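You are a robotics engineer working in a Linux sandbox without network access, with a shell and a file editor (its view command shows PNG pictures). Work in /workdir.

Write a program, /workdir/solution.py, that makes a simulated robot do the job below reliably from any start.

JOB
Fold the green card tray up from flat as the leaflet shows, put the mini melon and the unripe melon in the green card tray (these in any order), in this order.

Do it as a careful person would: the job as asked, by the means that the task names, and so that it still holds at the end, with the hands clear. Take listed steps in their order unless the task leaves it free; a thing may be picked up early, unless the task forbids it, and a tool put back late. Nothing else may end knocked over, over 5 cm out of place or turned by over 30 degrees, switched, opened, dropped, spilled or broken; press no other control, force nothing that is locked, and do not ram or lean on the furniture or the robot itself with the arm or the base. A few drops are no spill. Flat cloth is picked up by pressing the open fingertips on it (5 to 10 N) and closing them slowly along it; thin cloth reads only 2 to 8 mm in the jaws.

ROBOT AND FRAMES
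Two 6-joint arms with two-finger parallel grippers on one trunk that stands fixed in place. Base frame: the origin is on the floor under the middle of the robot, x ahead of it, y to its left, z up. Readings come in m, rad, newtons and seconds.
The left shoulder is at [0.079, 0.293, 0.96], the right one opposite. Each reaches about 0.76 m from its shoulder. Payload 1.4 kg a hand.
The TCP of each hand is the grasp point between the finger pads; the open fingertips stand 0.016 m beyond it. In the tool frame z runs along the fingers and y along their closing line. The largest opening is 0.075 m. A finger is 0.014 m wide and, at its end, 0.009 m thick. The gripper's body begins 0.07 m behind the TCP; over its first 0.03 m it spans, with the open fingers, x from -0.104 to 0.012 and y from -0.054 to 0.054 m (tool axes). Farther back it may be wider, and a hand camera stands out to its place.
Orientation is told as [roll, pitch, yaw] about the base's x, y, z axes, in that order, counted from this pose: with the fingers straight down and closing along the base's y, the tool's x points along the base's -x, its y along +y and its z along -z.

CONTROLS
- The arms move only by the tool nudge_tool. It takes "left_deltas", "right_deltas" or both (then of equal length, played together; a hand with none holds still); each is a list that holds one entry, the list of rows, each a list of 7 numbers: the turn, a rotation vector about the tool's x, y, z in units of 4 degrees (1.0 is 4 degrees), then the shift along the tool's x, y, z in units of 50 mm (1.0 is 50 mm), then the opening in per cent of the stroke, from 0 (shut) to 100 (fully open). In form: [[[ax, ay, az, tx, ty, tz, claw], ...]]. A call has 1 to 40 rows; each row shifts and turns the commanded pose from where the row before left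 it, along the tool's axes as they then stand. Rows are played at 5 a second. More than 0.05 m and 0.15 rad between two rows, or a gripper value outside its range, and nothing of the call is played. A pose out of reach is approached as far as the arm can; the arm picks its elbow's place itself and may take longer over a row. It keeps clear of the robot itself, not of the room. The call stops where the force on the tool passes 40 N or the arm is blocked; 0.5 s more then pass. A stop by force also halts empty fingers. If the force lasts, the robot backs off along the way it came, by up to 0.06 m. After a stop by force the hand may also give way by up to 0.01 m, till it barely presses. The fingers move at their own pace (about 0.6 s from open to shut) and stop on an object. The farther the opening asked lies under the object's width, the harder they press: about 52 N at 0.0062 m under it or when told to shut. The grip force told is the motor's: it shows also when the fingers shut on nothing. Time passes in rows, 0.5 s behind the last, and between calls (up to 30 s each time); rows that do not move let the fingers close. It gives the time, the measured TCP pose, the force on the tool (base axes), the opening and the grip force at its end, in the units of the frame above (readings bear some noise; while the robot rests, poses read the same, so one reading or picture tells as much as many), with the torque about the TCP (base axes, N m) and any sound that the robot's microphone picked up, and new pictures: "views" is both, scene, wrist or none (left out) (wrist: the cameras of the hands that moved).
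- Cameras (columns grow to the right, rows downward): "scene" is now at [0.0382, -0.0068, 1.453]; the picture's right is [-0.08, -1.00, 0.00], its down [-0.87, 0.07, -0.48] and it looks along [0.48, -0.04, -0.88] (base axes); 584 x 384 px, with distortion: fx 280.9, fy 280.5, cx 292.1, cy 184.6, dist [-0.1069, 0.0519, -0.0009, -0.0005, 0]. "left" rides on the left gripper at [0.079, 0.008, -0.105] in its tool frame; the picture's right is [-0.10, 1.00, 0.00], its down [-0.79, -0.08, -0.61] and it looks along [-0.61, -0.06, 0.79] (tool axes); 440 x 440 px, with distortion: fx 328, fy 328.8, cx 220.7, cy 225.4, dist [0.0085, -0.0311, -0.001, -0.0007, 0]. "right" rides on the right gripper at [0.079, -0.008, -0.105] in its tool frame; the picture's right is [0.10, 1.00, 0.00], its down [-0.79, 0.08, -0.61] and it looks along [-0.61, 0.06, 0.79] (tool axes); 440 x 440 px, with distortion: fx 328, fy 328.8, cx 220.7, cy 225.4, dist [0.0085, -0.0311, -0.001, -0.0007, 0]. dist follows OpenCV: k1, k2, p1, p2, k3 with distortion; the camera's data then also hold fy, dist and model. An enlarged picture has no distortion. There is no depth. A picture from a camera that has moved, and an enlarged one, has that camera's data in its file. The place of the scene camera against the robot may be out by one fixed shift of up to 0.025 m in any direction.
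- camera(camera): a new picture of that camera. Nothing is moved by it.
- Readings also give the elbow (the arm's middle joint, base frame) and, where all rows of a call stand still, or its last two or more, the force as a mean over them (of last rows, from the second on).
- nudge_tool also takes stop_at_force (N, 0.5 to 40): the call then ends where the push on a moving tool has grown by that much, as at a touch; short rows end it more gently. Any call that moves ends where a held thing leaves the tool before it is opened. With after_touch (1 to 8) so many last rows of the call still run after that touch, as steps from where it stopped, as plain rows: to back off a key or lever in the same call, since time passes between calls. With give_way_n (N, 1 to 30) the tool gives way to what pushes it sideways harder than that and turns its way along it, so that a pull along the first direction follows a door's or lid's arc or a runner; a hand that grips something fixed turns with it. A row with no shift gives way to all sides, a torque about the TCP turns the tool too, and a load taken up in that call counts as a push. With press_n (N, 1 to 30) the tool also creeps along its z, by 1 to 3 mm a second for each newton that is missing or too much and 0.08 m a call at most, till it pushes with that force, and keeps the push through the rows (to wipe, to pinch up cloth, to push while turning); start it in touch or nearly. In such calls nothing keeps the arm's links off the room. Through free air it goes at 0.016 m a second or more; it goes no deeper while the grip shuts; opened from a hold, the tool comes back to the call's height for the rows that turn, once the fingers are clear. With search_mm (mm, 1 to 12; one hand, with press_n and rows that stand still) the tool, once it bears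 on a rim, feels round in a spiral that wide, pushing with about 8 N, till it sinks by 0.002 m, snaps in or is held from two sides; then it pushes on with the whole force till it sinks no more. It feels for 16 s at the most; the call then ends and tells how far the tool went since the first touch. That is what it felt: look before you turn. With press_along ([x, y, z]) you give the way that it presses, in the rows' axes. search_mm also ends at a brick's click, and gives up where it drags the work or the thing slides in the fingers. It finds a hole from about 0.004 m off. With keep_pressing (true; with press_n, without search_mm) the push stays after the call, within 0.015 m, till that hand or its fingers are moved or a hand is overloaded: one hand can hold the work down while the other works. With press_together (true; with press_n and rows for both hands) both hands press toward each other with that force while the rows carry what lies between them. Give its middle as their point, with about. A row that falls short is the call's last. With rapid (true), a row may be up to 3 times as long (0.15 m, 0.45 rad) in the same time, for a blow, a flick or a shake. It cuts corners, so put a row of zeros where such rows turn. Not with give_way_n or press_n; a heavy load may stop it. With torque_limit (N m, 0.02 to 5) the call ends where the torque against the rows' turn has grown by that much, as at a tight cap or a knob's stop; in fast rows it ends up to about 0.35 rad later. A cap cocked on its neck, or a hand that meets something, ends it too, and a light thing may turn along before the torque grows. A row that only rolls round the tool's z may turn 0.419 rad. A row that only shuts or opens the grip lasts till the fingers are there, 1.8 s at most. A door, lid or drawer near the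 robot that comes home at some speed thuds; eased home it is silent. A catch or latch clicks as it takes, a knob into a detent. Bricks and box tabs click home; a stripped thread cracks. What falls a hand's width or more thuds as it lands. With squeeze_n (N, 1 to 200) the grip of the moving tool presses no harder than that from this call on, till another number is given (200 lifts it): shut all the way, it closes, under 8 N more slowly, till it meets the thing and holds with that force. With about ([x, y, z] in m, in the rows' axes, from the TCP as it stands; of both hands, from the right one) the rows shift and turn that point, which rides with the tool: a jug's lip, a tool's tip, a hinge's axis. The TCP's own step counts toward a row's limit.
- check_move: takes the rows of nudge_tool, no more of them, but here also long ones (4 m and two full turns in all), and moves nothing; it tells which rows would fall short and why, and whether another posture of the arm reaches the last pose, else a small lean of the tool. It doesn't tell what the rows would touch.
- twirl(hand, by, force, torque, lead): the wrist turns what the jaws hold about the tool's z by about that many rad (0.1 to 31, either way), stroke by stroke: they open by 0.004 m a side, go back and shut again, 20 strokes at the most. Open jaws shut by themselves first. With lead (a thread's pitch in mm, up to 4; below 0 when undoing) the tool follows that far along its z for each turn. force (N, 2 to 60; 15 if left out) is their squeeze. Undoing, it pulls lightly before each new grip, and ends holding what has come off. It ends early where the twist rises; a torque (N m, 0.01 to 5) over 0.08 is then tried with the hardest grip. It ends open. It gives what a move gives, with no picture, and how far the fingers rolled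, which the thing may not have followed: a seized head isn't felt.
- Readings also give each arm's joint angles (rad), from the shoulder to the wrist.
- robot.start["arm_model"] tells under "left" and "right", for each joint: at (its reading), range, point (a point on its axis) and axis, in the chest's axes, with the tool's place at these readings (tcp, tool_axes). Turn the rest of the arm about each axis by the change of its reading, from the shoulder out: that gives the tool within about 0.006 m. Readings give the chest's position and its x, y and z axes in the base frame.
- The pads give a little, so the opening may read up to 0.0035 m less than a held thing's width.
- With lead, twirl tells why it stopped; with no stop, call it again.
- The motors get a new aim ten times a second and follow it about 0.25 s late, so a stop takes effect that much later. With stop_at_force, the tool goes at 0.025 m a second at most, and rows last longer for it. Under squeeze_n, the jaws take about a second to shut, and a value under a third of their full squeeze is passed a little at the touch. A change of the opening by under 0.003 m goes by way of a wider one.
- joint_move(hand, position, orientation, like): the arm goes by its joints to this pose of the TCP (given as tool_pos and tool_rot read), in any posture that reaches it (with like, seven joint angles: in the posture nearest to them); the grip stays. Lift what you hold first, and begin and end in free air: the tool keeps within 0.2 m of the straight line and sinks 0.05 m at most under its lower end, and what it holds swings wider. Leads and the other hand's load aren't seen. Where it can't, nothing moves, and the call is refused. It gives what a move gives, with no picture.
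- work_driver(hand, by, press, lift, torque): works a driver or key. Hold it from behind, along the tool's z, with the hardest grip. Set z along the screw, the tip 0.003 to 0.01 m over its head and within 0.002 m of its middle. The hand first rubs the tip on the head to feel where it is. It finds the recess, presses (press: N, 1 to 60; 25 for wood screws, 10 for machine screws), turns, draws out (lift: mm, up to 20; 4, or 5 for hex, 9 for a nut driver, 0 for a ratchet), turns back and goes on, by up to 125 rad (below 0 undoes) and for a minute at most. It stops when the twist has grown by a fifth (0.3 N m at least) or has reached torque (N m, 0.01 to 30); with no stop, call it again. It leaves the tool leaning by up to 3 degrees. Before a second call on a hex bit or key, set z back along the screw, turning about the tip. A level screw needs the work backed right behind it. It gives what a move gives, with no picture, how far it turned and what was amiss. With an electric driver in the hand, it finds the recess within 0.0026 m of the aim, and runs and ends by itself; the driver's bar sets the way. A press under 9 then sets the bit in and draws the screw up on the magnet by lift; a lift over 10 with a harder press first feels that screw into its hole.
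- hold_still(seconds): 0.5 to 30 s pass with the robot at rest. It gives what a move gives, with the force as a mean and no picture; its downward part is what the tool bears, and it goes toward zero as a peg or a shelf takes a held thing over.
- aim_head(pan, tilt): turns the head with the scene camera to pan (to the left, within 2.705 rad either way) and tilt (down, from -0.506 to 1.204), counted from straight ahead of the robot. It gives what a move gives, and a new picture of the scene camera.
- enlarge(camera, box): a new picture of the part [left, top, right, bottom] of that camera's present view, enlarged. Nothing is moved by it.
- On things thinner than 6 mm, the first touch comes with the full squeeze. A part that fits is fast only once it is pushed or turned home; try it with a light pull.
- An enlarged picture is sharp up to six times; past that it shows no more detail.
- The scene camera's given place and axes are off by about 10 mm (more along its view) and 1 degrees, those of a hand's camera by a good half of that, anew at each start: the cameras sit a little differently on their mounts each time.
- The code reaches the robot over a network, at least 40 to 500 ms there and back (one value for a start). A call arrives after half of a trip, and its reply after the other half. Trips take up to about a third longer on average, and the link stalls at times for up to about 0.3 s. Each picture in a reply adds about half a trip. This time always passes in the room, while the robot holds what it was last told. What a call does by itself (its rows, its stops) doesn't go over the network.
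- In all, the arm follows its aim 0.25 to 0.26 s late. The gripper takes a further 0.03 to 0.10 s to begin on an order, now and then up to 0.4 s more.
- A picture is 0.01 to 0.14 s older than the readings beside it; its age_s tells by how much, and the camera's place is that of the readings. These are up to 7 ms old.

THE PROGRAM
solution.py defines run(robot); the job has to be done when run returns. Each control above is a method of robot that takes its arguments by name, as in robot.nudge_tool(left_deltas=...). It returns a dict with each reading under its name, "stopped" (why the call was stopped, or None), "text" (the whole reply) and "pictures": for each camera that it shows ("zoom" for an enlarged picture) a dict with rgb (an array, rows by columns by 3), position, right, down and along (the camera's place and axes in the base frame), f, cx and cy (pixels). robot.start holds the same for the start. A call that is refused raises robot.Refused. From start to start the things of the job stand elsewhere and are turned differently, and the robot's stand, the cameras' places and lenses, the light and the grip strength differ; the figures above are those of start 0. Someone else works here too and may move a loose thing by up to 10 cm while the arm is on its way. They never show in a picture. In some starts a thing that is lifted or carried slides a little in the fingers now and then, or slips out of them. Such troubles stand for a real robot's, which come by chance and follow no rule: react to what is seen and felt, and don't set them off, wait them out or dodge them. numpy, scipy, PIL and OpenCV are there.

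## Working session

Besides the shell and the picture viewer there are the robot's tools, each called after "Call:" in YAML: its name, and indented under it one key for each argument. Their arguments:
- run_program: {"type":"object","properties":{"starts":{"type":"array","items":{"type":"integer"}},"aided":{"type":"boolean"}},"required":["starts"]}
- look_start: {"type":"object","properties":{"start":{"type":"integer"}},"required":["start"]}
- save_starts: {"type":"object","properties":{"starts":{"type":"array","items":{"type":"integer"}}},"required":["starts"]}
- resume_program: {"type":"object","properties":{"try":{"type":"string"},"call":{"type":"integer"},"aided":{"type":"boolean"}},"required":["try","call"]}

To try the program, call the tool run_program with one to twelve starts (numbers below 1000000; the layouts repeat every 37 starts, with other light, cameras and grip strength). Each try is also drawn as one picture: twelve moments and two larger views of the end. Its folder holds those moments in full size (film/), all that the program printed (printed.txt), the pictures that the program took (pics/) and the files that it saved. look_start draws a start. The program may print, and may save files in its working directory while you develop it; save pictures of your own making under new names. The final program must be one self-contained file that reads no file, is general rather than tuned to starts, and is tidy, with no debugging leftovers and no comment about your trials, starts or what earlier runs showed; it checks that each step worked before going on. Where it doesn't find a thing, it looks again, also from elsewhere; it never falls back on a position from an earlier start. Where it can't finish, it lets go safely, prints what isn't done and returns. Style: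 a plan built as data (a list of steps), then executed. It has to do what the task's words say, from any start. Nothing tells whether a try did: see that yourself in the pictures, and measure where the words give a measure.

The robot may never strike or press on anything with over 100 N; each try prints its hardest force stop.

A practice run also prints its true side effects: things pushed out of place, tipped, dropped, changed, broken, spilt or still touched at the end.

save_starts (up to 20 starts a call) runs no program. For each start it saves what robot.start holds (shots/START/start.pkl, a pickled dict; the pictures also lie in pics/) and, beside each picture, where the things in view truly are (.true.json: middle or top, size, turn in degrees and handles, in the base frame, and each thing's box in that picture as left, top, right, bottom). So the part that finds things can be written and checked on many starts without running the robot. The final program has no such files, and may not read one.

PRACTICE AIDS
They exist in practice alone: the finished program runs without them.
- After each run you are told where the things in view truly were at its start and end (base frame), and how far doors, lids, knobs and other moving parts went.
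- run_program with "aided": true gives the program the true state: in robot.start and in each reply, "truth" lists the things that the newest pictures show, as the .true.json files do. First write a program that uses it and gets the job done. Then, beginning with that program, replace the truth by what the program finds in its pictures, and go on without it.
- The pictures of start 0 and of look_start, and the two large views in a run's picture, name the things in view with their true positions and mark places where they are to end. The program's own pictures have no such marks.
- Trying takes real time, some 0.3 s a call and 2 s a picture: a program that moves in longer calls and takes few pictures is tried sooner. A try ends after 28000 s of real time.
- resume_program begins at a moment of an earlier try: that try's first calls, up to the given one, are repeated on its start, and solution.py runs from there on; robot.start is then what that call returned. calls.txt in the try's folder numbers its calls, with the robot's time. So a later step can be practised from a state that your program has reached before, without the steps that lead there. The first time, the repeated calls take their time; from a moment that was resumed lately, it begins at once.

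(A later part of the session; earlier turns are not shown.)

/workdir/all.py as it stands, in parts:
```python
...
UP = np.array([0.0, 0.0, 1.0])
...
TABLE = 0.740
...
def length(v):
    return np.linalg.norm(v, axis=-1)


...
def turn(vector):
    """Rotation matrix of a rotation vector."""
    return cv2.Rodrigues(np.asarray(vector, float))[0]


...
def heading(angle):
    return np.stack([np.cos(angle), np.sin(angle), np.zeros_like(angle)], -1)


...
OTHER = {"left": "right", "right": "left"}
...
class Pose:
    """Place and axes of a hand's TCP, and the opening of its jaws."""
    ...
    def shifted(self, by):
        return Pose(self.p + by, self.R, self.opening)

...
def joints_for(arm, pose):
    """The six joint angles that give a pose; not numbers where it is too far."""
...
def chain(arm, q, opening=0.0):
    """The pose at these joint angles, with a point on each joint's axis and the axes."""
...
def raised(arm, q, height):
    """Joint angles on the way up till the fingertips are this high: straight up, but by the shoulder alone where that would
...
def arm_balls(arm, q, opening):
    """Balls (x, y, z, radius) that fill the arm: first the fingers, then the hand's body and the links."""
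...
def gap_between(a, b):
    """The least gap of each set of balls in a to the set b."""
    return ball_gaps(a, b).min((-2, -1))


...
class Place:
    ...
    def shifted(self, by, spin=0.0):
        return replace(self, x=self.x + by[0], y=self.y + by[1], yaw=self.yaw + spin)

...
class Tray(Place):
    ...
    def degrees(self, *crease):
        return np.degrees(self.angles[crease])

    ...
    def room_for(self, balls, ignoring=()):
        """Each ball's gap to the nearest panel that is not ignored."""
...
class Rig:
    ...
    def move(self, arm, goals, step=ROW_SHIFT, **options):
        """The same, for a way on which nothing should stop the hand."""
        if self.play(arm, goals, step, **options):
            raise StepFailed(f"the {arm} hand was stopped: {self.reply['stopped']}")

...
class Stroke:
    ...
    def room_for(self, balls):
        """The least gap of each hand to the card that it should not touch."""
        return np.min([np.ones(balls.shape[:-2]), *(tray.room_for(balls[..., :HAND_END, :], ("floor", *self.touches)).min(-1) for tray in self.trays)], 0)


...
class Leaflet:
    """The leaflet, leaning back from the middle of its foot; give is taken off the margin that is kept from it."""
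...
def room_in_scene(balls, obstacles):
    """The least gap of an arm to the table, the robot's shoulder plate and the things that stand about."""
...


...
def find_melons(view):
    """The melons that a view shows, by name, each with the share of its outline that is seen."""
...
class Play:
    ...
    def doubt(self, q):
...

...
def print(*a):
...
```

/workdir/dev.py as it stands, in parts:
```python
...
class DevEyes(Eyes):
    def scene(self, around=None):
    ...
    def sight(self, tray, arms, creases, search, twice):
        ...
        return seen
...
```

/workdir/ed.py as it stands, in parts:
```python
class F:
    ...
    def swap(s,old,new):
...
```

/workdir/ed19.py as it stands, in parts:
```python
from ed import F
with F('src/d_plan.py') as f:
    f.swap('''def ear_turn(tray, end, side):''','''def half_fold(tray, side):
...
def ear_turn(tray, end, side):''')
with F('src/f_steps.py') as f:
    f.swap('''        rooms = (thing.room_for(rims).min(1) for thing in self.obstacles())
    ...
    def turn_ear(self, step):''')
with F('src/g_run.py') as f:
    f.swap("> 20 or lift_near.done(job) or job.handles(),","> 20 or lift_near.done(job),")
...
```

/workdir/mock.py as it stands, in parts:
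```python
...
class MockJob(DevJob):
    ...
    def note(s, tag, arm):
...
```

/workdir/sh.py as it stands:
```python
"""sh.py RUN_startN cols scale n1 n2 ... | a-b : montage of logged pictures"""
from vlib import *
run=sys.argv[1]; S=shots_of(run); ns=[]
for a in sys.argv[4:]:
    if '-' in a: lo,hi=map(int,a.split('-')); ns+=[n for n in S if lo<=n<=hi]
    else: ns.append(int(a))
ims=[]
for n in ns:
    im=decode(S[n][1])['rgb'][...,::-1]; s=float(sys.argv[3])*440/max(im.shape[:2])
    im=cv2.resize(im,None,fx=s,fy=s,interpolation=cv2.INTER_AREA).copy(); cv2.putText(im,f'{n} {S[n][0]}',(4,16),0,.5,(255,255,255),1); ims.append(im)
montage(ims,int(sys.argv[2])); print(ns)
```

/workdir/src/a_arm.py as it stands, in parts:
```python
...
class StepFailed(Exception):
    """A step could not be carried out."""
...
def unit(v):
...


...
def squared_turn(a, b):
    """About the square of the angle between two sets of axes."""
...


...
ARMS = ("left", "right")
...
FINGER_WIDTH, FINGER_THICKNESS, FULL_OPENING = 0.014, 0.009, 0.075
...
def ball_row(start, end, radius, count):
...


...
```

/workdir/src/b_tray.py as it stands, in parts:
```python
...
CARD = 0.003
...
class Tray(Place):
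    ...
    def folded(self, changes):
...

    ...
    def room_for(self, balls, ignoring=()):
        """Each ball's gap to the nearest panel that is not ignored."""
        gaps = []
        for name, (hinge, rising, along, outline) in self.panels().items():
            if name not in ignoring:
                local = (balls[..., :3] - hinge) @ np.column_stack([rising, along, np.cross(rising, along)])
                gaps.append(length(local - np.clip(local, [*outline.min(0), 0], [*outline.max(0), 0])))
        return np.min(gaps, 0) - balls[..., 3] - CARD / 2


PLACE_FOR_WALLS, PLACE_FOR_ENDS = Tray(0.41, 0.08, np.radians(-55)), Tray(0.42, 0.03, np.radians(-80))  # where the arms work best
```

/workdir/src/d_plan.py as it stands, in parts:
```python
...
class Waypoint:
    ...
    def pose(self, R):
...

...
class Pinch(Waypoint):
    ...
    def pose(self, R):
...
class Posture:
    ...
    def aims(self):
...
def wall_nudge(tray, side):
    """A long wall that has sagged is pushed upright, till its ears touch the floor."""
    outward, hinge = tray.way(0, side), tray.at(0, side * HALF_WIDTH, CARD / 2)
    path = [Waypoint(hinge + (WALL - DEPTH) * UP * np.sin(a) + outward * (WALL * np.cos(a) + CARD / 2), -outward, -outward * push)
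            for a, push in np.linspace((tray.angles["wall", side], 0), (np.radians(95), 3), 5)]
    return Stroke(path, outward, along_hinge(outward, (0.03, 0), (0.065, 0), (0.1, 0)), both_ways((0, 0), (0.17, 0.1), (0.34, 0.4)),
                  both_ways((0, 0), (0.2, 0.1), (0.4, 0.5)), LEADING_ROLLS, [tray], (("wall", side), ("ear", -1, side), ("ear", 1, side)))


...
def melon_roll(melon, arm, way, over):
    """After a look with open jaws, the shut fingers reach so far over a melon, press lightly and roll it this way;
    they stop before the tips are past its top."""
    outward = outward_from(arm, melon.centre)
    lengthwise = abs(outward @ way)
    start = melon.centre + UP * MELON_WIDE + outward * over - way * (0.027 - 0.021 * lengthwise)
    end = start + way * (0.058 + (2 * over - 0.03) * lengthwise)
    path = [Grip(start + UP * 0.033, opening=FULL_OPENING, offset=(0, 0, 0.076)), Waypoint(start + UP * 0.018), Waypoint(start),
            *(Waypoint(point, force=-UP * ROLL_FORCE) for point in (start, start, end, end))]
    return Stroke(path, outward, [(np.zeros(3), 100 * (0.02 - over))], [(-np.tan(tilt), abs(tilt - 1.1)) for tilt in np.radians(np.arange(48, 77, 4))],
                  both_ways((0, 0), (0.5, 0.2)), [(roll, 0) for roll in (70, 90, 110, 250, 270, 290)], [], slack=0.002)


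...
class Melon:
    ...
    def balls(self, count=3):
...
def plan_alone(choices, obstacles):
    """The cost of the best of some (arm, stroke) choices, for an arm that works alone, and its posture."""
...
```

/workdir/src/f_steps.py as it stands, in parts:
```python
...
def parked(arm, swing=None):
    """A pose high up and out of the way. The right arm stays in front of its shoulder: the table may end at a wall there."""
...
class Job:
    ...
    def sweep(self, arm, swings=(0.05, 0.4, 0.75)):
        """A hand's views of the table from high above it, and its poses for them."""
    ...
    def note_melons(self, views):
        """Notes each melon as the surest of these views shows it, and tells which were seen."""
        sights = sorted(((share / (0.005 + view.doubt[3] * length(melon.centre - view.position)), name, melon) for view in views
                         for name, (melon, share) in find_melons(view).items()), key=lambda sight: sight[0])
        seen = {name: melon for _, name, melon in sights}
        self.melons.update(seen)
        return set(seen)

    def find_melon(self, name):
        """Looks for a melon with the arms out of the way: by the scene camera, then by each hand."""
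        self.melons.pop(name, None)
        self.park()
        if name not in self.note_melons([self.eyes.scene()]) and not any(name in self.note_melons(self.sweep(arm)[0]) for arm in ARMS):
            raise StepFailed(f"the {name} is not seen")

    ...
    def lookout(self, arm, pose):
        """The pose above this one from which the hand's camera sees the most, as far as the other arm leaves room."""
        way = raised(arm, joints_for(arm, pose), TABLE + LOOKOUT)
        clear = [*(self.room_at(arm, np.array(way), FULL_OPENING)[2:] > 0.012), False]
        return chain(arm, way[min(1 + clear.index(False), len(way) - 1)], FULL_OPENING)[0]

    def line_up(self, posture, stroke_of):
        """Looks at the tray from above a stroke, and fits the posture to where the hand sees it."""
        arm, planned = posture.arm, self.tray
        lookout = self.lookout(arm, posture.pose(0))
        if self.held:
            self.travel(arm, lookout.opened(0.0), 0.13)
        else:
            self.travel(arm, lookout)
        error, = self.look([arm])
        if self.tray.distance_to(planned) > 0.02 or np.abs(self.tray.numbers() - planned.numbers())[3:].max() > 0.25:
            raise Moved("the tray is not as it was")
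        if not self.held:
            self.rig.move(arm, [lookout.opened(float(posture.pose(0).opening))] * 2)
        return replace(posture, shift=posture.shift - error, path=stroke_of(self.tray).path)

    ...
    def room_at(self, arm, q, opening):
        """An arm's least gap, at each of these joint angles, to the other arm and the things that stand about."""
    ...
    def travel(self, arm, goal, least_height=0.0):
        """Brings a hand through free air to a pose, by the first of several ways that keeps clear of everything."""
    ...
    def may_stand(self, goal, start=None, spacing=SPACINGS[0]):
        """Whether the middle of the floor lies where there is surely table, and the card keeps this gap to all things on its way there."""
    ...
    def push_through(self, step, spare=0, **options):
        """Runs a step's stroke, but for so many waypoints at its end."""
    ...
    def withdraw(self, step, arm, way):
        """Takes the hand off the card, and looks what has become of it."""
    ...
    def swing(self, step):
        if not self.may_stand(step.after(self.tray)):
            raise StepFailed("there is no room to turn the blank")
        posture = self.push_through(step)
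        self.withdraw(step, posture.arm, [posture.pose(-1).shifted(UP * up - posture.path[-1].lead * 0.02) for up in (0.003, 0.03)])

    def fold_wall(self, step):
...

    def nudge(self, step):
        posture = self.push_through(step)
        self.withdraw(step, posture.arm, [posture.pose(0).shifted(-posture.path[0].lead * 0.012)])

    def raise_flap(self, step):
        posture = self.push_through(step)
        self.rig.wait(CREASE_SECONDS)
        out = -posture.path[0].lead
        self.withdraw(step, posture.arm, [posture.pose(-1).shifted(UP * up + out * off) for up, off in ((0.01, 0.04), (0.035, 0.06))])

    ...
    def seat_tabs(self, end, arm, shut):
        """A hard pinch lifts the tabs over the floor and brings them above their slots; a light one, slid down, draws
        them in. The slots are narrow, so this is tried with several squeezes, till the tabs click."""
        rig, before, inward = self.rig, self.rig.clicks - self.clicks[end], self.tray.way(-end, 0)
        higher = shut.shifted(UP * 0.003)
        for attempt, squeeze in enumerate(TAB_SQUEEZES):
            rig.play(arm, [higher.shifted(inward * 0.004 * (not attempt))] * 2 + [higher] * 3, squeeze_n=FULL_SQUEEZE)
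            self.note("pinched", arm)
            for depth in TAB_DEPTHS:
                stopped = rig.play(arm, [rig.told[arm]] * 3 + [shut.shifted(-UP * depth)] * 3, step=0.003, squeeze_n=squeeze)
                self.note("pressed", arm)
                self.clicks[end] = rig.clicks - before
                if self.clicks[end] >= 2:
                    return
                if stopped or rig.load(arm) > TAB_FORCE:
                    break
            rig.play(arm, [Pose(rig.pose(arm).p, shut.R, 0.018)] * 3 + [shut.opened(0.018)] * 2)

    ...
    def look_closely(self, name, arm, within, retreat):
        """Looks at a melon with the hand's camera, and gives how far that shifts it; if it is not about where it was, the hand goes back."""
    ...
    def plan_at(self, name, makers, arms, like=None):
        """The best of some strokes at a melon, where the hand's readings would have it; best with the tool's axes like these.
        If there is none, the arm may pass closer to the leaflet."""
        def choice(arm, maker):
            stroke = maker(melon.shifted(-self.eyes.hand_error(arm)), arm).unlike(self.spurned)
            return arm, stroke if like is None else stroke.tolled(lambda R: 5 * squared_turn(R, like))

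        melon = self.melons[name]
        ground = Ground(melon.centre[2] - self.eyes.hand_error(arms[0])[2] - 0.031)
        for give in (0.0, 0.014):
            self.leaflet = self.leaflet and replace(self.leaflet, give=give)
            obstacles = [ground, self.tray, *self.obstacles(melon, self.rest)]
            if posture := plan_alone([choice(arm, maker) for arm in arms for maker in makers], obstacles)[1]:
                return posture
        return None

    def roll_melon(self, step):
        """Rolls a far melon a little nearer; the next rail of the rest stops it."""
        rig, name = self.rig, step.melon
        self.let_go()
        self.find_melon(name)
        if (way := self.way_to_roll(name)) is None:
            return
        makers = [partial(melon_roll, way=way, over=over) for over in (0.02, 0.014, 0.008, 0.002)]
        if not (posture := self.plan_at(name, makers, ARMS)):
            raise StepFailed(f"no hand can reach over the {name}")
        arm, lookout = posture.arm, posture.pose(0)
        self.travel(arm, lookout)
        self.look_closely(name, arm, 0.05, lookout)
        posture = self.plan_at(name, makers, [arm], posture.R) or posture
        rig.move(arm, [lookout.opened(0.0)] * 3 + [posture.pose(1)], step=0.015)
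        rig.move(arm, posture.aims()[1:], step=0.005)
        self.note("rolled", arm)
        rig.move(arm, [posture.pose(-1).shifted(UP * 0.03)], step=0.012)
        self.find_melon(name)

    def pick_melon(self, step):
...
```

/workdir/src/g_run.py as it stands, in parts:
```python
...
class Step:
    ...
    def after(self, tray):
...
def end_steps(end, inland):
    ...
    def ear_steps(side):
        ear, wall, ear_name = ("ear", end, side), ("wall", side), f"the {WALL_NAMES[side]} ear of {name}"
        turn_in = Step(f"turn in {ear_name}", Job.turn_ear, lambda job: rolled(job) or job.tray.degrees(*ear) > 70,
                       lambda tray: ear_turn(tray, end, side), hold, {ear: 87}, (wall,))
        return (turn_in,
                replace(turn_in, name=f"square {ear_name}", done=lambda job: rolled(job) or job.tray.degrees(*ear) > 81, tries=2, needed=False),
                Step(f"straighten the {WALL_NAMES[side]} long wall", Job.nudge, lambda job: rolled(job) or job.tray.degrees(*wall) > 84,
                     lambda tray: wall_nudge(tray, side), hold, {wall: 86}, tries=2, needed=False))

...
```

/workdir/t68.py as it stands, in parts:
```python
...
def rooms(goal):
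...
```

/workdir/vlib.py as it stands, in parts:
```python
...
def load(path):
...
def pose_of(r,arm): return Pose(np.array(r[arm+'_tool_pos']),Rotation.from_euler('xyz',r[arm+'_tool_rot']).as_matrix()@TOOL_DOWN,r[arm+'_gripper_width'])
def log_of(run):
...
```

```bash
cd /workdir; cat > t72.py <<'E'
from vlib import *
import json,glob,re
def true_leaf(N):
    for d in glob.glob('shots/*'):
        if int(d.split('/')[1])%37==N%37:
            for f in glob.glob(d+'/**/*.true.json',recursive=True):
                J=json.load(open(f)); J=J if isinstance(J,list) else next(v for v in J.values() if isinstance(v,list))
                for t in J:
                    if t['name']=='leaflet':
                        b=heading(np.radians(t['yaw'])+np.pi/2); c=np.array([*t['centre'][:2],TABLE]); b=b if b@c>0 else -b
                        return Leaflet(c-b*.0965,b)
def one(d):
    run=d.split('/')[1]; N=int(run.split('start')[1]); true=true_leaf(N); txt=open(d+'/trace.txt').read()
    m=re.search(r'leaflet \[ *(\S+) +(\S+?) *\] (\S+)',txt)
    if not true or not m: return f'{run} -'
    est=Leaflet(np.array([float(m[1]),float(m[2]),TABLE]),heading(np.radians(float(m[3]))))
    calls={it[1]:it for it in log_of(run) if it[0]=='call'}; worst={True:(9,),False:(9,)}
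    for n,it in calls.items():
        arm=next((k[:-7] for k in it[3] if k.endswith('_deltas')),None)
        if not arm or n<2: continue
        p=pose_of(calls[n-1][4],arm); P=[]
        for row in it[3][arm+'_deltas'][0]:
            p=Pose(p.p+p.R@np.array(row[3:6])*.05,p.R@turn(np.radians(4)*np.array(row[:3])),row[6]/100*.075); P.append(p)
        b=arm_balls(arm,joints_for(arm,Pose(np.array([p.p for p in P]),np.array([p.R for p in P]))),np.array([p.opening for p in P]))
        r=np.nan_to_num(true.room_for(b).min(1),nan=9); k=r.argmin(); long=length(np.array(it[3][arm+'_deltas'][0])[:,3:6]).sum()*.05>.2 and 2<k<len(P)-3
        worst[long]=min(worst[long],(round(r[k]*1e3)/1e3,n,int(true.room_for(b[k]).argmin())))
    dd=est.foot-true.foot
    return f"{run} L{N%37} normal {dd@true.back*1e3:.0f} along {dd@np.cross(UP,true.back)*1e3:.0f} yaw {np.degrees(np.arcsin(np.cross(true.back,est.back)[2])):.0f} travel {worst[True]} work {worst[False]}"
from multiprocessing import Pool
for l in Pool(2).imap(one,[d for r in sys.argv[1:] for d in sorted(glob.glob(f'runs/{r}_start*'))]): print(l)
E
python3 t72.py 058 059 060; python3 sh.py 060_start88 3 1.0 469 471 472 478 479 >/dev/null
```

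```text
058_start186 -
058_start192 -
058_start198 L13 normal 12 along -16 yaw -4 travel (0.083, 31, 0) work (-0.002, 124, 32)
058_start200 L15 normal 1 along -3 yaw -2 travel (0.093, 311, 10) work (0.023, 162, 32)
058_start201 -
058_start203 -
058_start208 -
058_start209 L24 normal 2 along -12 yaw -2 travel (0.102, 146, 0) work (0.016, 503, 32)
058_start210 L25 normal -14 along -20 yaw 3 travel (0.111, 44, 0) work (0.022, 181, 32)
058_start215 -
058_start216 L31 normal 12 along -23 yaw 1 travel (0.083, 119, 10) work (0.01, 126, 32)
058_start218 L33 normal -6 along -3 yaw -1 travel (0.178, 376, 0) work (0.013, 535, 32)
059_start300 L4 normal 5 along 3 yaw -2 travel (0.158, 118, 10) work (0.002, 398, 32)
059_start301 L5 normal 3 along -10 yaw -5 travel (0.07, 46, 0) work (0.001, 67, 36)
059_start302 -
059_start303 -
059_start304 -
059_start305 L9 normal -6 along -8 yaw -1 travel (0.229, 256, 0) work (0.049, 136, 32)
059_start306 -
059_start307 L11 normal -1 along -24 yaw 0 travel (0.189, 49, 10) work (0.059, 210, 22)
059_start308 L12 normal 2 along -18 yaw -3 travel (0.131, 720, 0) work (0.02, 638, 32)
059_start309 L13 normal 12 along 0 yaw -4 travel (0.084, 32, 0) work (0.003, 107, 0)
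059_start310 L14 normal 8 along -9 yaw -2 travel (0.138, 498, 0) work (0.009, 38, 0)
059_start311 L15 normal 2 along -5 yaw -3 travel (0.102, 59, 0) work (0.014, 507, 21)
060_start304 -
060_start309 L13 normal 12 along -3 yaw -4 travel (0.077, 32, 0) work (0.006, 96, 22)
060_start310 L14 normal 14 along -6 yaw 1 travel (0.01, 526, 0) work (-0.007, 523, 41)
060_start88 L14 normal 17 along -32 yaw 2 travel (-0.013, 513, 0) work (-0.006, 135, 32)
```

View /workdir/v/a.png

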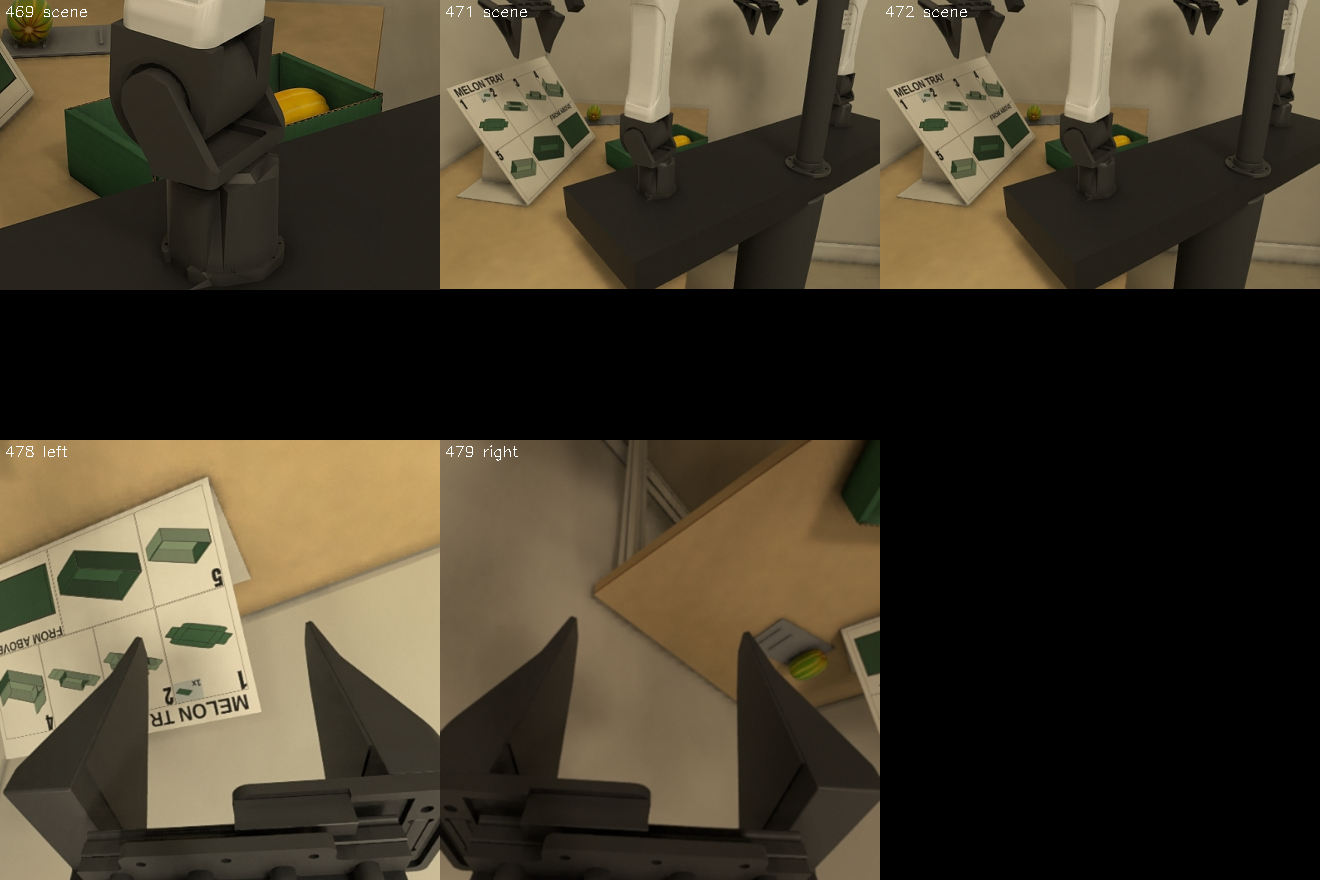

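```bash
cd /workdir; python3 tr.py 060 304 | cut -c1-330 | head -18; python3 t11.py 060_start309 196 216 | cut -c1-110; grep -c . runs/060_start304/calls.txt; grep -h "did not get down" runs/05[6-9]*/trace.txt runs/060*/trace.txt | sort | uniq -c; grep -l "did not get down" runs/05[6-9]*/trace.txt runs/060*/trace.txt
```

```text
--- 304
survey (.508,.193,-98) W2,-2 share .91 None scene [-7 6 -29 -3 -20 -2] mounts {'l': [4.0, 5.0, .0], 'r': [-1.0, 9.0, 7.0]}; melons m [.492 -.259 .771] u [.5 -.358 .771]; leaflet [.752 .318] 5 False
#23 drag to (.448,.133,-98) W; SEE l (.447,.137,-101) W3,-3 s.88W
#36 93s lift far W; hold [86 -26] l at [48 131 4] z(.25,.19) x-3; at edge 5 dz 4 True l [51 135 5] F[-2 0 7] w.0; lifted l [49 125 50] F[-1 15 -2] w.0; STOP #57 row4 r 40N; !! left hand was stopped: row4 r 40N; SEE l (.447,.139,-99) W7,-3 [-1 E3,0] s.89W
#69 144s lift far W; hold [86 -26] l at [48 131 3] z(.25,.19) x-3; at edge 1 dz 4 True l [51 139 6] F[-1 3 5] w.1; lifted l [49 126 47] F[-0 13 -1] w.1; STOP #89 row4 r 40N; !! left hand was stopped: row4 r 40N; SEE l (.447,.140,-98) W11,-1 [-1 E4,0] [+1 E2,-1] s.91W
#101 200s lift far W; hold [45 -25] l at [-27 131 1] z(-.13,.19) x1; at edge -3 dz 2 True l [-24 143 2] F[-0 7 5] w.0; lifted l [-25 125 42] F[-0 12 -4] w.0; SEE l (.449,.139,-97) W12,21 [-1 E4,1 O2 I1] [+1 E2,-1]
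#123 242s turn blank aslant; !! there is no room to turn blank; SEE l (.447,.141,-97) W11,-1 [-1 E5,0] [+1 E3,-1] s.92W
#134 260s lift far W; hold [45 -26] l at [-27 131 1] z(-.13,.19) x1; at edge 1 dz 2 True l [-25 139 2] F[-1 1 6] w.0; lifted l [-27 125 43] F[1 13 -3] w.0; SEE l (.449,.140,-96) W12,20 [-1 E5,1 O2 I0] [+1 E3,0]
#156 304s turn blank aslant; !! there is no room to turn blank; SEE l (.447,.141,-96) W12,1 [-1 E5,0] [+1 E3,-1] s.92W
#167 323s lift far W; hold [46 -26] l at [-27 131 1] z(-.13,.19) x1; at edge 2 dz 2 True l [-25 138 2] F[-1 1 6] w.2; lifted l [-26 122 42] F[1 11 -3] w.2; SEE l (.448,.142,-95) W11,12 [-1 E5,2] [+1 E4,-1]
#189 363s turn blank aslant; !! there is no room to turn blank; SEE l (.448,.142,-95) W11,7 [-1 E5,0] [+1 E4,-2 O2 I-2] s.92W
#200 382s lift far W; hold [45 -26] l at [-28 131 1] z(-.13,.19) x1; at edge -1 dz 2 True l [-25 142 2] F[-1 2 6] w.0; lifted l [-26 115 42] F[1 11 -2] w.0; SEE l (.449,.142,-95) W11,21 [-1 E6,3] [+1 E4,-1 O2 I-3]
#222 422s lift near W; hold [1 24] r at [77 -137 -2] z(-.25,-.10) x-1; at edge 5 dz -8 False r [78 -140 -3] F[5 -9 -1] w.2; lifted r [83 -113 41] F[7 -10 -1] w.2; SEE r (.454,.138,-92) W20,21 [-1 E6,3 O2 I-1] [+1 E5,0 O2 I-3]
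#251 477s fold near W; hold [1 23] r at [31 -133 5] z(-.36,.22) x35; pushed r [34 -59 52] F[4 -7 2] w.2; pushed -3 r [34 -38 29] F[3 -7 17] w.2; SEE r (.455,.137,-92) W90,23 [-1 E-18,3 O3 I0] [+1 E-29,0 O1 I-3]
#270 drag to (.455,.077,-72) W; SEE l (.456,.078,-73) W91,22 [-1 E-18,3 O3 I0] [+1 E-28,1 O3 I-3] s.82W
#287 602s fold far W; hold [42 -28] l at [-74 129 7] z(.37,.05) x-89; pushed l [-77 46 43] F[-3 1 2] w.1; pushed -3 l [-77 31 27] F[-4 5 17] w.1; SEE l (.456,.080,-72) W90,92 [-1 E-19,-24 O2 I-1] [+1 E-29,-23 O2 I-3] ; SEE l (.454,.081,-72) W90,92 [-1 E-5,-26] [+1 E-28,-29]
#317 654s turn in near ear of left end; hold [37 -1] l at [-172 -77 36] z(.32,-.00) x-17; !! left hand did not get down to its place; SEE l (.454,.082,-72) W80,92 [-1 E-30,-26] [+1 E-27,-28] s.88W
#343 690s turn in near ear of left end; hold [77 -1] l at [-164 -103 29] z(.00,.00) x-30; pushed l [-92 -62 51] F[-2 -1 1] w.0; SEE l (.455,.082,-72) W80,92 [-1 E98,-25] [+1 E-28,-27]
196 nudge l 17 len 494 {} 399.4 l [ 321.  410. 1069.] F[3. 2. 1.] w74.9 g0 r [ 342. -284. 1068.] F[ 1. -1. -0.
197 nudge r 18 len 316 {} 403.6 l [ 321.  409. 1069.] F[2. 1. 2.] w74.9 g0 r [365. -32. 896.] F[1. 1. 1.] w75.
200 nudge r 2 len 0 {} 405.7 l [ 320.  409. 1069.] F[2. 2. 1.] w74.9 g0 r [364. -31. 895.] F[-3. -2.  0.] w0.0
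201 nudge r 6 len 134 {} 407.5 l [ 320.  409. 1069.] F[1. 0. 1.] w74.9 g0 r [365. -29. 763.] F[-0.  0.  2.] w0
202 nudge r 3 len 18 {} 408.7 l [ 320.  409. 1069.] F[2. 1. 1.] w74.9 g0 r [364. -29. 747.] F[-4. -2.  8.] w0.
203 nudge r 5 len 0 {'press_n': 18.0} 410.2 l [ 320.  409. 1069.] F[1. 1. 2.] w74.9 g0 r [364. -30. 746.] F[-1
204 nudge l 12 len 397 {} 413.3 l [249. 166. 801.] F[1. 1. 0.] w74.9 g0 r [364. -30. 746.] F[-1. -1. 20.] w0.0
207 nudge l 2 len 0 {} 415.3 l [249. 165. 802.] F[ 1.  1. -0.] w0.2 g44 r [364. -30. 746.] F[-2. -1. 19.] w0.0
208 nudge l 1 len 37 {} 416.1 l [210. 156. 777.] F[-3.  2.  9.] w0.2 g44 r [364. -30. 746.] F[-1. -0. 19.] w0.
209 hold_ l 1 len 0 {} 417.7 l [209. 156. 776.] F[-3.  3.  9.] w0.2 g44 r [364. -30. 746.] F[-2. -2. 19.] w0.0
210 nudge l 2 len 0 {} 418.7 l [209. 156. 776.] F[-2.  3.  8.] w0.2 g43 r [364. -30. 746.] F[-2. -1. 19.] w0.0
211 nudge l 8 len 100 {} 420.9 l [219. 158. 872.] F[ 0.  1. -2.] w0.2 g44 r [363. -30. 746.] F[-1. -1. 20.] w0
212 nudge r 2 len 0 {} 421.9 l [219. 158. 872.] F[ 1.  1. -2.] w0.2 g44 r [363. -30. 746.] F[ 0. -0. 20.] w0.0
213 nudge r 10 len 125 {} 424.5 l [219. 158. 872.] F[ 0.  0. -1.] w0.2 g44 r [363. -31. 860.] F[-0. -1. -3.] w
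214 joint l 1 len 0 {} 425.3 l [219. 158. 872.] F[-0.  0. -1.] w0.2 g44 r [363. -31. 860.] F[ 1.  0. -0.] w0.0
215 nudge l 12 len 346 {} 428.3 l [ 321.  407. 1069.] F[-3. -3. -2.] w75.0 g0 r [364. -31. 860.] F[ 0.  1. -1.
216 joint r 1 len 0 {} 429.1 l [ 321.  408. 1069.] F[-2. -2. -3.] w75.0 g0 r [364. -31. 860.] F[ 1.  1. -0.] w
693
      2 Trouble in trying to turn in the near ear of the left end: the left hand did not get down to its place
      1 Trouble in trying to turn in the near ear of the right end: the right hand did not get down to its place
runs/058_start215/trace.txt
runs/060_start304/trace.txt
runs/060_start309/trace.txt
```

```bash
cd /workdir; python3 t11.py 060_start304 325 332 | cut -c1-110; cat > t73.py <<'E'
from vlib import *
run,n,arm=sys.argv[1],int(sys.argv[2]),sys.argv[3]
calls={it[1]:it for it in log_of(run) if it[0]=='call'}
p=pose_of(calls[n-1][4],arm)
for row in calls[n][3][arm+'_deltas'][0]: p=Pose(p.p+p.R@np.array(row[3:6])*.05,p.R@turn(np.radians(4)*np.array(row[:3])),row[6]/100*.075)
for h in (0,.025,.05,.075,.1): print(joints_for(arm,p.shifted(UP*h)).round(2))
other=arm_balls(OTHER[arm],np.delete(calls[n][4][OTHER[arm]+'_joint angles'],2),0.)
for q in raised(arm,joints_for(arm,p),.89): print((chain(arm,q)[0].tip*1e3).round(),round(gap_between(arm_balls(arm,q,.075),other),3),round(room_in_scene(arm_balls(arm,q,.075),[]),3),end='; ')
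E
python3 t73.py 060_start309 208 left
```

```text
325 nudge r 5 len 0 {'press_n': 18.0} 667.5 l [ 321.  410. 1068.] F[-0.  0. -1.] w75.1 g0 r [465.  45. 744.] F
326 nudge l 13 len 257 {} 670.7 l [320. 217. 902.] F[ 3.  2. -1.] w75.1 g0 r [465.  45. 744.] F[ 0. -7. 18.] w
329 nudge l 2 len 0 {} 672.6 l [320. 216. 902.] F[-0.  0.  0.] w0.0 g39 r [465.  45. 744.] F[-1. -5. 18.] w0.0
330 nudge l 5 len 127 {} 674.2 l [291. 202. 786.] F[-4.  3. 11.] w0.0 g39 r [465.  45. 744.] F[ 3. -4. 19.] w0
331 hold_ l 1 len 0 {} 675.8 l [291. 202. 787.] F[-4.  3. 13.] w0.0 g39 r [465.  45. 744.] F[ 2. -6. 19.] w0.0
332 nudge l 2 len 0 {} 676.8 l [291. 202. 787.] F[-5.  3. 12.] w0.0 g39 r [465.  45. 744.] F[ 3. -5. 20.] w0.0
[0.24 0.08 2.76 0.18 1.27 1.42]
[ 0.24 -0.05  2.72  0.35  1.27  1.42]
[ 0.24 -0.16  2.67  0.5   1.27  1.42]
[ 0.24 -0.24  2.61  0.65  1.27  1.42]
[ 0.24 -0.3   2.54  0.78  1.27  1.42]
[226. 162. 773.] 0.119 -0.012; [226. 162. 798.] 0.114 -0.012; [226. 162. 823.] 0.109 -0.01; [226. 162. 848.] 0.106 -0.006; [226. 162. 873.] 0.108 0.003; [226. 162. 898.] 0.115 0.011; 
```

```bash
cd /workdir; grep -h -A6 "s straighten" runs/05[7-9]*/trace.txt runs/060*/trace.txt | grep -E "pushed|SEE|hold" | cut -c1-110 | sed 's/\[-1.*//; s/\[+1.*//' | paste - - - | awk '{$1=$1};1' | cut -c1-200 | head -40
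```

```text
hold [-36. 1.] posture r at [ 93. -88. 51.] z(-0.37,-0.00) x0 pushed r [ 95. -86. 56.] F[-0. -3. 2.] w0.0 (0.367,0.058,-100) W92,76 SEE r (0.371,0.063,-101) W85,75
hold [-37. 3.] posture r at [96. 86. 44.] z(-0.19,-0.16) x-119 pushed r [100. 72. 47.] F SEE r (0.372,0.062,-101) W85,92
hold [-37. 1.] posture r at [ 93. -89. 53.] z(-0.37,-0.00) x0 pushed r [ 96. -86. 58.] F[ 1. -5. 2.] w0.2 (0.367,0.058,-100) W92,92 SEE r (0.371,0.063,-102) W85,91
hold [-40. -3.] posture r at [100. 80. 49.] z(-0.37,0.16) x-119 pushed r [101. 76. 51.] F[-2. 9. -0.] w0.0 (0.411,0.131,-90) W91,92 SEE r (0.415,0.125,-90) W90,94
hold [-38. 1.] posture r at [93. 82. 48.] z(-0.20,0.00) x-90 pushed r [95. 69. 49.] F[0. 8. 0.] w0.1 (0.352,0.002,-85) W90,90 SEE r (0.358,0.003,-85) W89,91
hold [-3. -0.] posture l at pushed l SEE l (0.341,-0.008,-70) W91,90
hold [-39. -1.] posture r at [98. 81. 50.] z(-0.20,0.00) x-90 pushed r [101. 68. 49.] F SEE r (0.415,0.015,-107) W87,94
hold [-39. -1.] posture r at [94. 80. 48.] z(-0.19,0.16) x-121 pushed r [93. 73. 50.] F[-4. 8. -1.] w0.0 (0.423,0.100,-98) W92,92 SEE r (0.429,0.094,-97) W91,94
hold [-40. -1.] posture r at [ 91. -88. 48.] z(-0.37,0.16) x4 pushed r [ 90. -82. 54.] F[ 3. -6. 0.] w0.0 (0.370,0.099,-83) W92,73 SEE r (0.376,0.100,-83) W90,76
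hold [-41. -3.] posture r at [96. 82. 49.] z(-0.37,0.16) x-93 pushed r [95. 69. 51.] F[ 4. -1. -0.] w0.0 (0.370,0.099,-83) W91,92 SEE r (0.378,0.099,-83) W89,90
hold [-39. -1.] posture r at [ 91. -91. 51.] z(-0.37,0.16) x4 pushed r [ 93. -83. 57.] F[ 2. -7. 4.] w0.2 (0.378,0.008,-93) W92,75 SEE r (0.384,0.007,-92) W89,78
hold [-40. -2.] posture r at [97. 80. 51.] z(-0.20,-0.00) x-119 pushed r [98. 69. 53.] F[ 2. -1. -1.] w0.0 (0.378,0.008,-93) W90,91 SEE r (0.384,0.005,-92) W89,93
hold [-39. -1.] posture r at [97. 88. 44.] z(-0.37,0.16) x-93 pushed r [96. 76. 49.] F[ 1. 9. -0.] w0.0 (0.347,0.004,-73) W90,92 SEE r (0.350,-0.000,-73) W90,90
hold [ 0. -1.] posture r at [89. 84. 46.] z(-0.19,0.16) x-121 pushed r [89. 85. 49.] F[-2. 11. -3.] w0.1 (0.418,0.066,-94) W89,77 SEE r (0.426,0.063,-95) W90,77
hold [-0. -2.] posture r at [90. 81. 47.] z(-0.19,0.16) x-121 pushed r [90. 85. 49.] F[-0. 12. -0.] w0.0 (0.418,0.066,-94) W89,77 SEE r (0.427,0.063,-95) W90,77
hold [ 0. -1.] posture r at [ 90. -81. 51.] z(-0.19,0.16) x-178 pushed r [ 90. -81. 54.] F[ 2. -8. 2.] w0.0 (0.342,-0.026,-71) W92,76 SEE r (0.347,-0.031,-70) W83,78
hold [ 0. -2.] posture r at [ 90. -81. 51.] z(-0.19,0.16) x-178 pushed r [ 91. -81. 54.] F[ 1. -8. 2.] w0.0 (0.342,-0.026,-71) W92,76 SEE r (0.347,-0.031,-70) W83,78
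hold [-42. -1.] posture r at [95. 83. 48.] z(-0.20,0.00) x-90 pushed r [95. 69. 48.] F[ 2. 3. -1.] w0.0 (0.342,-0.026,-71) W84,92 SEE r (0.348,-0.032,-70) W83,94
hold pushed r [ 91. -82. 52.] F SEE r (0.355,-0.025,-71) W90,89
hold [-42. -2.] posture r at [97. 84. 40.] z(-0.37,0.16) x-93 pushed r [97. 73. 44.] F SEE r (0.430,0.072,-91) W84,88
hold [-41. -1.] posture r at [ 99. -80. 46.] z(-0.19,0.16) x59 pushed r [100. -77. 50.] F SEE r (0.432,0.074,-92) W92,88
hold [-43. 0.] posture r at [93. 78. 47.] z(-0.20,-0.00) x-90 pushed r [94. 67. 51.] F SEE r (0.397,0.046,-98) W90,92
hold [-3. -3.] posture l at pushed l SEE l (0.355,-0.014,-66) W90,87
hold [-39. -1.] posture r at [89. 84. 52.] z(-0.37,0.16) x-119 pushed r [89. 72. 55.] F[-3. 9. -1.] w0.0 SEE r (0.387,0.176,-91) W89,91
hold [-39. -2.] posture r at [100. 86. 48.] z(-0.37,-0.00) x-146 pushed r [102. 74. 49.] F SEE r (0.410,0.141,-93) W87,96
hold [-39. -1.] posture r at [ 97. -87. 48.] z(-0.20,-0.00) x61 pushed r [ 98. -81. 54.] F[ 2. -7. 1.] w0.1 SEE r (0.459,0.078,-94) W85,74
hold [-38. -2.] posture r at [95. 89. 49.] z(-0.37,0.16) x-145 pushed r [95. 77. 54.] F[ 1. 1. -2.] w0.1 SEE r (0.458,0.079,-94) W85,89
hold [-40. -3.] posture r at [ 96. -76. 43.] z(-0.19,0.16) x31 pushed r [ 95. -75. 47.] F[ 2. -7. 6.] w0.0 SEE r (0.407,0.070,-86) W90,79
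hold [-40. -3.] posture r at [92. 81. 45.] z(-0.37,0.16) x-93 pushed r [91. 77. 48.] F[-2. 9. -1.] w0.0 SEE r (0.406,0.072,-86) W91,92
hold [-39. -3.] posture r at [103. -79. 37.] z(-0.19,0.32) x4 pushed r [104. -70. 44.] F[ 2. -7. 3.] w0.0 SEE r (0.403,0.123,-92) W92,74
hold [-38. -1.] posture r at [102. 94. 45.] z(-0.37,0.16) x-93 pushed r [103. 83. 49.] F[-3. 12. -2.] w0.2 SEE r (0.403,0.123,-92) W92,91
hold [-40. -1.] posture r at [100. -95. 52.] z(-0.37,0.16) x4 pushed r [100. -89. 59.] F[ 2. -5. 3.] w0.0 SEE r (0.383,0.079,-94) W89,79
hold [-40. -1.] posture r at [95. 82. 51.] z(-0.20,0.00) x-119 pushed r [97. 74. 52.] F[-2. 8. -0.] w0.0 SEE r (0.383,0.078,-94) W90,92
hold [-39. 1.] posture r at [95. 81. 50.] z(-0.20,-0.00) x-90 pushed r [97. 70. 50.] F[3. 3. 1.] w0.0 SEE r (0.359,0.050,-98) W92,92
hold [-40. -1.] posture r at [ 90. -83. 53.] z(-0.19,0.32) x4 pushed r [ 89. -77. 62.] F[ 4. -9. 5.] w0.0 SEE r (0.384,0.059,-83) W89,82
hold [-40. -2.] posture r at [94. 76. 46.] z(-0.37,0.16) x-119 pushed r [92. 74. 49.] F[-0. 8. -1.] w0.2 SEE r (0.384,0.060,-83) W89,94
hold [-38. -2.] posture r at [ 92. -86. 49.] z(-0.19,0.32) x4 pushed r [ 92. -80. 54.] F[ 1. -9. 6.] w0.0 SEE r (0.389,0.016,-83) W90,80
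hold [-37. -3.] posture r at [96. 81. 54.] z(-0.37,0.00) x-117 pushed r [96. 76. 56.] F[1. 8. 1.] w0.1 SEE r (0.389,0.016,-83) W89,94
hold [-36. 0.] posture r at [94. 83. 47.] z(-0.37,0.00) x-146 pushed r [95. 75. 50.] F SEE r (0.461,0.086,-100) W91,93
hold [ 3. -1.] posture r at [ 94. -110. 43.] z(-0.37,-0.00) x-180 pushed r [ 94. -85. 53.] F[ 1. -8. 1.] w0.0 SEE r (0.356,0.013,-81) W75,75
```

```bash
cd /workdir; python3 - <<'E'
from ed import F
with F('src/f_steps.py') as f:
    f.swap('''            self.leaflet = self.leaflet and replace(self.leaflet, give=give)
            obstacles = [ground, self.tray, *self.obstacles(melon, self.rest)]
            if posture := plan_alone([choice(arm, maker) for arm in arms for maker in makers], obstacles)[1]:
                return posture
        return None
''','''            obstacles = [ground, self.tray, replace(self.leaflet, give=give), *self.obstacles(melon, self.rest, self.leaflet)]
            posture = plan_alone([choice(arm, maker) for arm in arms for maker in makers], obstacles)[1]
            if posture and (like is None or squared_turn(posture.R, like) < 0.5):
                return posture
        return None
''')
    f.swap('''        self.travel(arm, lookout)
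        self.look_closely(name, arm, 0.05, lookout)''','''        self.travel(arm, lookout, 0.28)
        self.look_closely(name, arm, 0.05, lookout)''')
    f.swap('''        rig.move(arm, [posture.pose(-1).shifted(UP * 0.03)], step=0.012)
''','''        rig.move(arm, [posture.pose(-1).shifted(UP * 0.03)], step=0.012)
        self.travel(arm, parked(arm), 0.28)
''')
    f.swap('''        """Notes each melon as the surest of these views shows it, and tells which were seen."""
        sights = sorted(((share / (0.005 + view.doubt[3] * length(melon.centre - view.position)), name, melon) for view in views
                         for name, (melon, share) in find_melons(view).items()), key=lambda sight: sight[0])
        seen = {name: melon for _, name, melon in sights}
        self.melons.update(seen)
        return set(seen)
''','''        """Notes each melon as the surest of these views shows it, and tells which were seen well.
        One that is half hidden by a wall of the tray seems to lie farther off; that counts only for want of better."""
        sights = sorted(((share / (0.005 + view.doubt[3] * length(melon.centre - view.position)), name, melon, view) for view in views
                         for name, (melon, share) in find_melons(view).items()), key=lambda sight: sight[0])
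        clear = {name: melon for _, name, melon, view in sights if not self.tray.hides(melon.centre, view.position)}
        self.melons = {name: melon for _, name, melon, _ in sights} | self.melons | clear
        return set(clear)
''')
    f.swap('''        if name not in self.note_melons([self.eyes.scene()]) and not any(name in self.note_melons(self.sweep(arm)[0]) for arm in ARMS):
            raise StepFailed(f"the {name} is not seen")''','''        for views in (lambda: [self.eyes.scene()], *(lambda arm=arm: self.sweep(arm)[0] for arm in ARMS)):
            if name in self.note_melons(views()):
                return
        if name not in self.melons:
            raise StepFailed(f"the {name} is not seen")''')
    f.swap('''        clear = [*(self.room_at(arm, np.array(way), FULL_OPENING)[2:] > 0.012), False]
''','''        rooms = self.room_at(arm, np.array(way), FULL_OPENING)
        clear = [*(rooms[2:] > min(rooms[:2][-1] - 0.001, 0.012)), False]
''')
    f.swap('''        if not self.may_stand(step.after(self.tray)):
            raise StepFailed("there is no room to turn the blank")
        posture = self.push_through(step)
        self.withdraw(step, posture.arm, [posture.pose(-1).shifted(UP * up - posture.path[-1].lead * 0.02) for up in (0.003, 0.03)])
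''','''        if self.may_stand(step.after(self.tray)):
            posture = self.push_through(step)
            self.withdraw(step, posture.arm, [posture.pose(-1).shifted(UP * up - posture.path[-1].lead * 0.02) for up in (0.003, 0.03)])
''')
    f.swap('''    def nudge(self, step):
        posture = self.push_through(step)
        self.withdraw(step, posture.arm, [posture.pose(0).shifted(-posture.path[0].lead * 0.012)])
''','''    def nudge(self, step):
        """What the hand trails by is made up."""
        posture = self.push_through(step)
        arm, lead = posture.arm, posture.path[0].lead
        trail = (posture.pose(-1).tip - self.rig.pose(arm).tip) @ lead
        self.rig.move(arm, [posture.aims()[-1].shifted(lead * np.clip(trail - 0.004, 0, 0.012))] * 2, step=0.005)
        self.note(f"pushed on {trail * 1e3:.0f}", arm)
        self.withdraw(step, arm, [posture.pose(0).shifted(-lead * 0.012)])
''')
    f.swap('''            self.note("pinched", arm)
''','''            self.note("pinched", arm)
            if rig.pose(arm).opening > 0.018:
                return
''')
with F('src/d_plan.py') as f:
    f.swap('''LEADING_ROLLS, [tray], (("wall", side), ("ear", -1, side), ("ear", 1, side)))''','''LEADING_ROLLS, [tray, tray.folded({("wall", side): np.radians(92)})],
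                  (("wall", side), ("ear", -1, side), ("ear", 1, side)))''')
    f.swap('''outward * over - way''','''outward * (over - 0.012 * (1 - lengthwise)) - way''')
with F('src/b_tray.py') as f:
    f.swap('''        return np.min(gaps, 0) - balls[..., 3] - CARD / 2
''','''        return np.min(gaps, 0) - balls[..., 3] - CARD / 2

    def hides(self, point, eye):
        return self.room_for(ball_row(point, point + 0.2 * unit(eye - point), 0.002, 50)).min() < 0
''')
with F('src/g_run.py') as f:
    f.swap('''lambda tray: wall_nudge(tray, side), hold, {wall: 86}, tries=2, needed=False))''','''lambda tray: wall_nudge(tray, side), hold, {wall: 86}, tries=3, needed=False))''')
E
grep -n "def squared_turn" -A4 src/a_arm.py; ./mk.sh dev.py; (timeout 500 python3 mock.py 14 -v > m14.txt 2>&1 & timeout 500 python3 mock.py 21 -v > m13.txt 2>&1; wait);  grep -E "^==|Troub|Stop|Error|Trace|roll |grasp " m14.txt | cut -c1-110 | tail -32;  grep -E "Troub|Stop|Error|Trace|straighten" m13.txt | head
```

```text
52:def squared_turn(a, b):
53-    """About the square of the angle between two sets of axes."""
54-    return 3 - (a * b).sum((-2, -1))
55-
56-
== #161 drag to (0.363,0.122,-76) W
== #172 377s turn in the far ear of the right end
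== #189 421s lift the flap of the right end
== #206 450s raise the outer wall of the right end
== #224 486s roll the inner wall of the right end over
== #244 528s lift the flap of the left end
== #261 559s raise the outer wall of the left end
== #280 598s roll the inner wall of the left end over
== #307 651s pick up the mini melon
   grasp l 4/15 tilt 57 slope 18 cam -0.8 skew 8
   grasp l 4/15 tilt 57 slope 18 cam -0.8 skew 8
   grasp l 4/15 tilt 57 slope 18 cam -0.8 skew 8
   grasp l 4/15 tilt 57 slope 18 cam -0.8 skew 8
== #314 665s lay the mini melon in the tray
== #326 686s roll the unripe melon nearer
   roll l 0/27 tilt 64 slope 63 cam 0.1 skew 27
   roll l 0/27 tilt 64 slope 63 cam 0.1 skew 27
MOCK roll u 701.0
== #331 710s roll the unripe melon nearer
   roll l 0/27 tilt 60 slope 58 cam 0.2 skew 31
   roll l 0/27 tilt 60 slope 58 cam 0.2 skew 31
MOCK roll u 725.0
== #336 734s roll the unripe melon nearer
   roll l 0/27 tilt 64 slope 64 cam 0.0 skew 26
   roll l 0/27 tilt 64 slope 64 cam 0.0 skew 26
MOCK roll u 748.0
== #341 757s pick up the unripe melon
   grasp l 8/15 tilt 57 slope 18 cam -0.8 skew 8
   grasp l 8/15 tilt 57 slope 18 cam -0.8 skew 8
   grasp l 8/15 tilt 57 slope 18 cam -0.8 skew 8
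   grasp l 8/15 tilt 57 slope 18 cam -0.8 skew 8
== #348 771s lay the unripe melon in the tray
```

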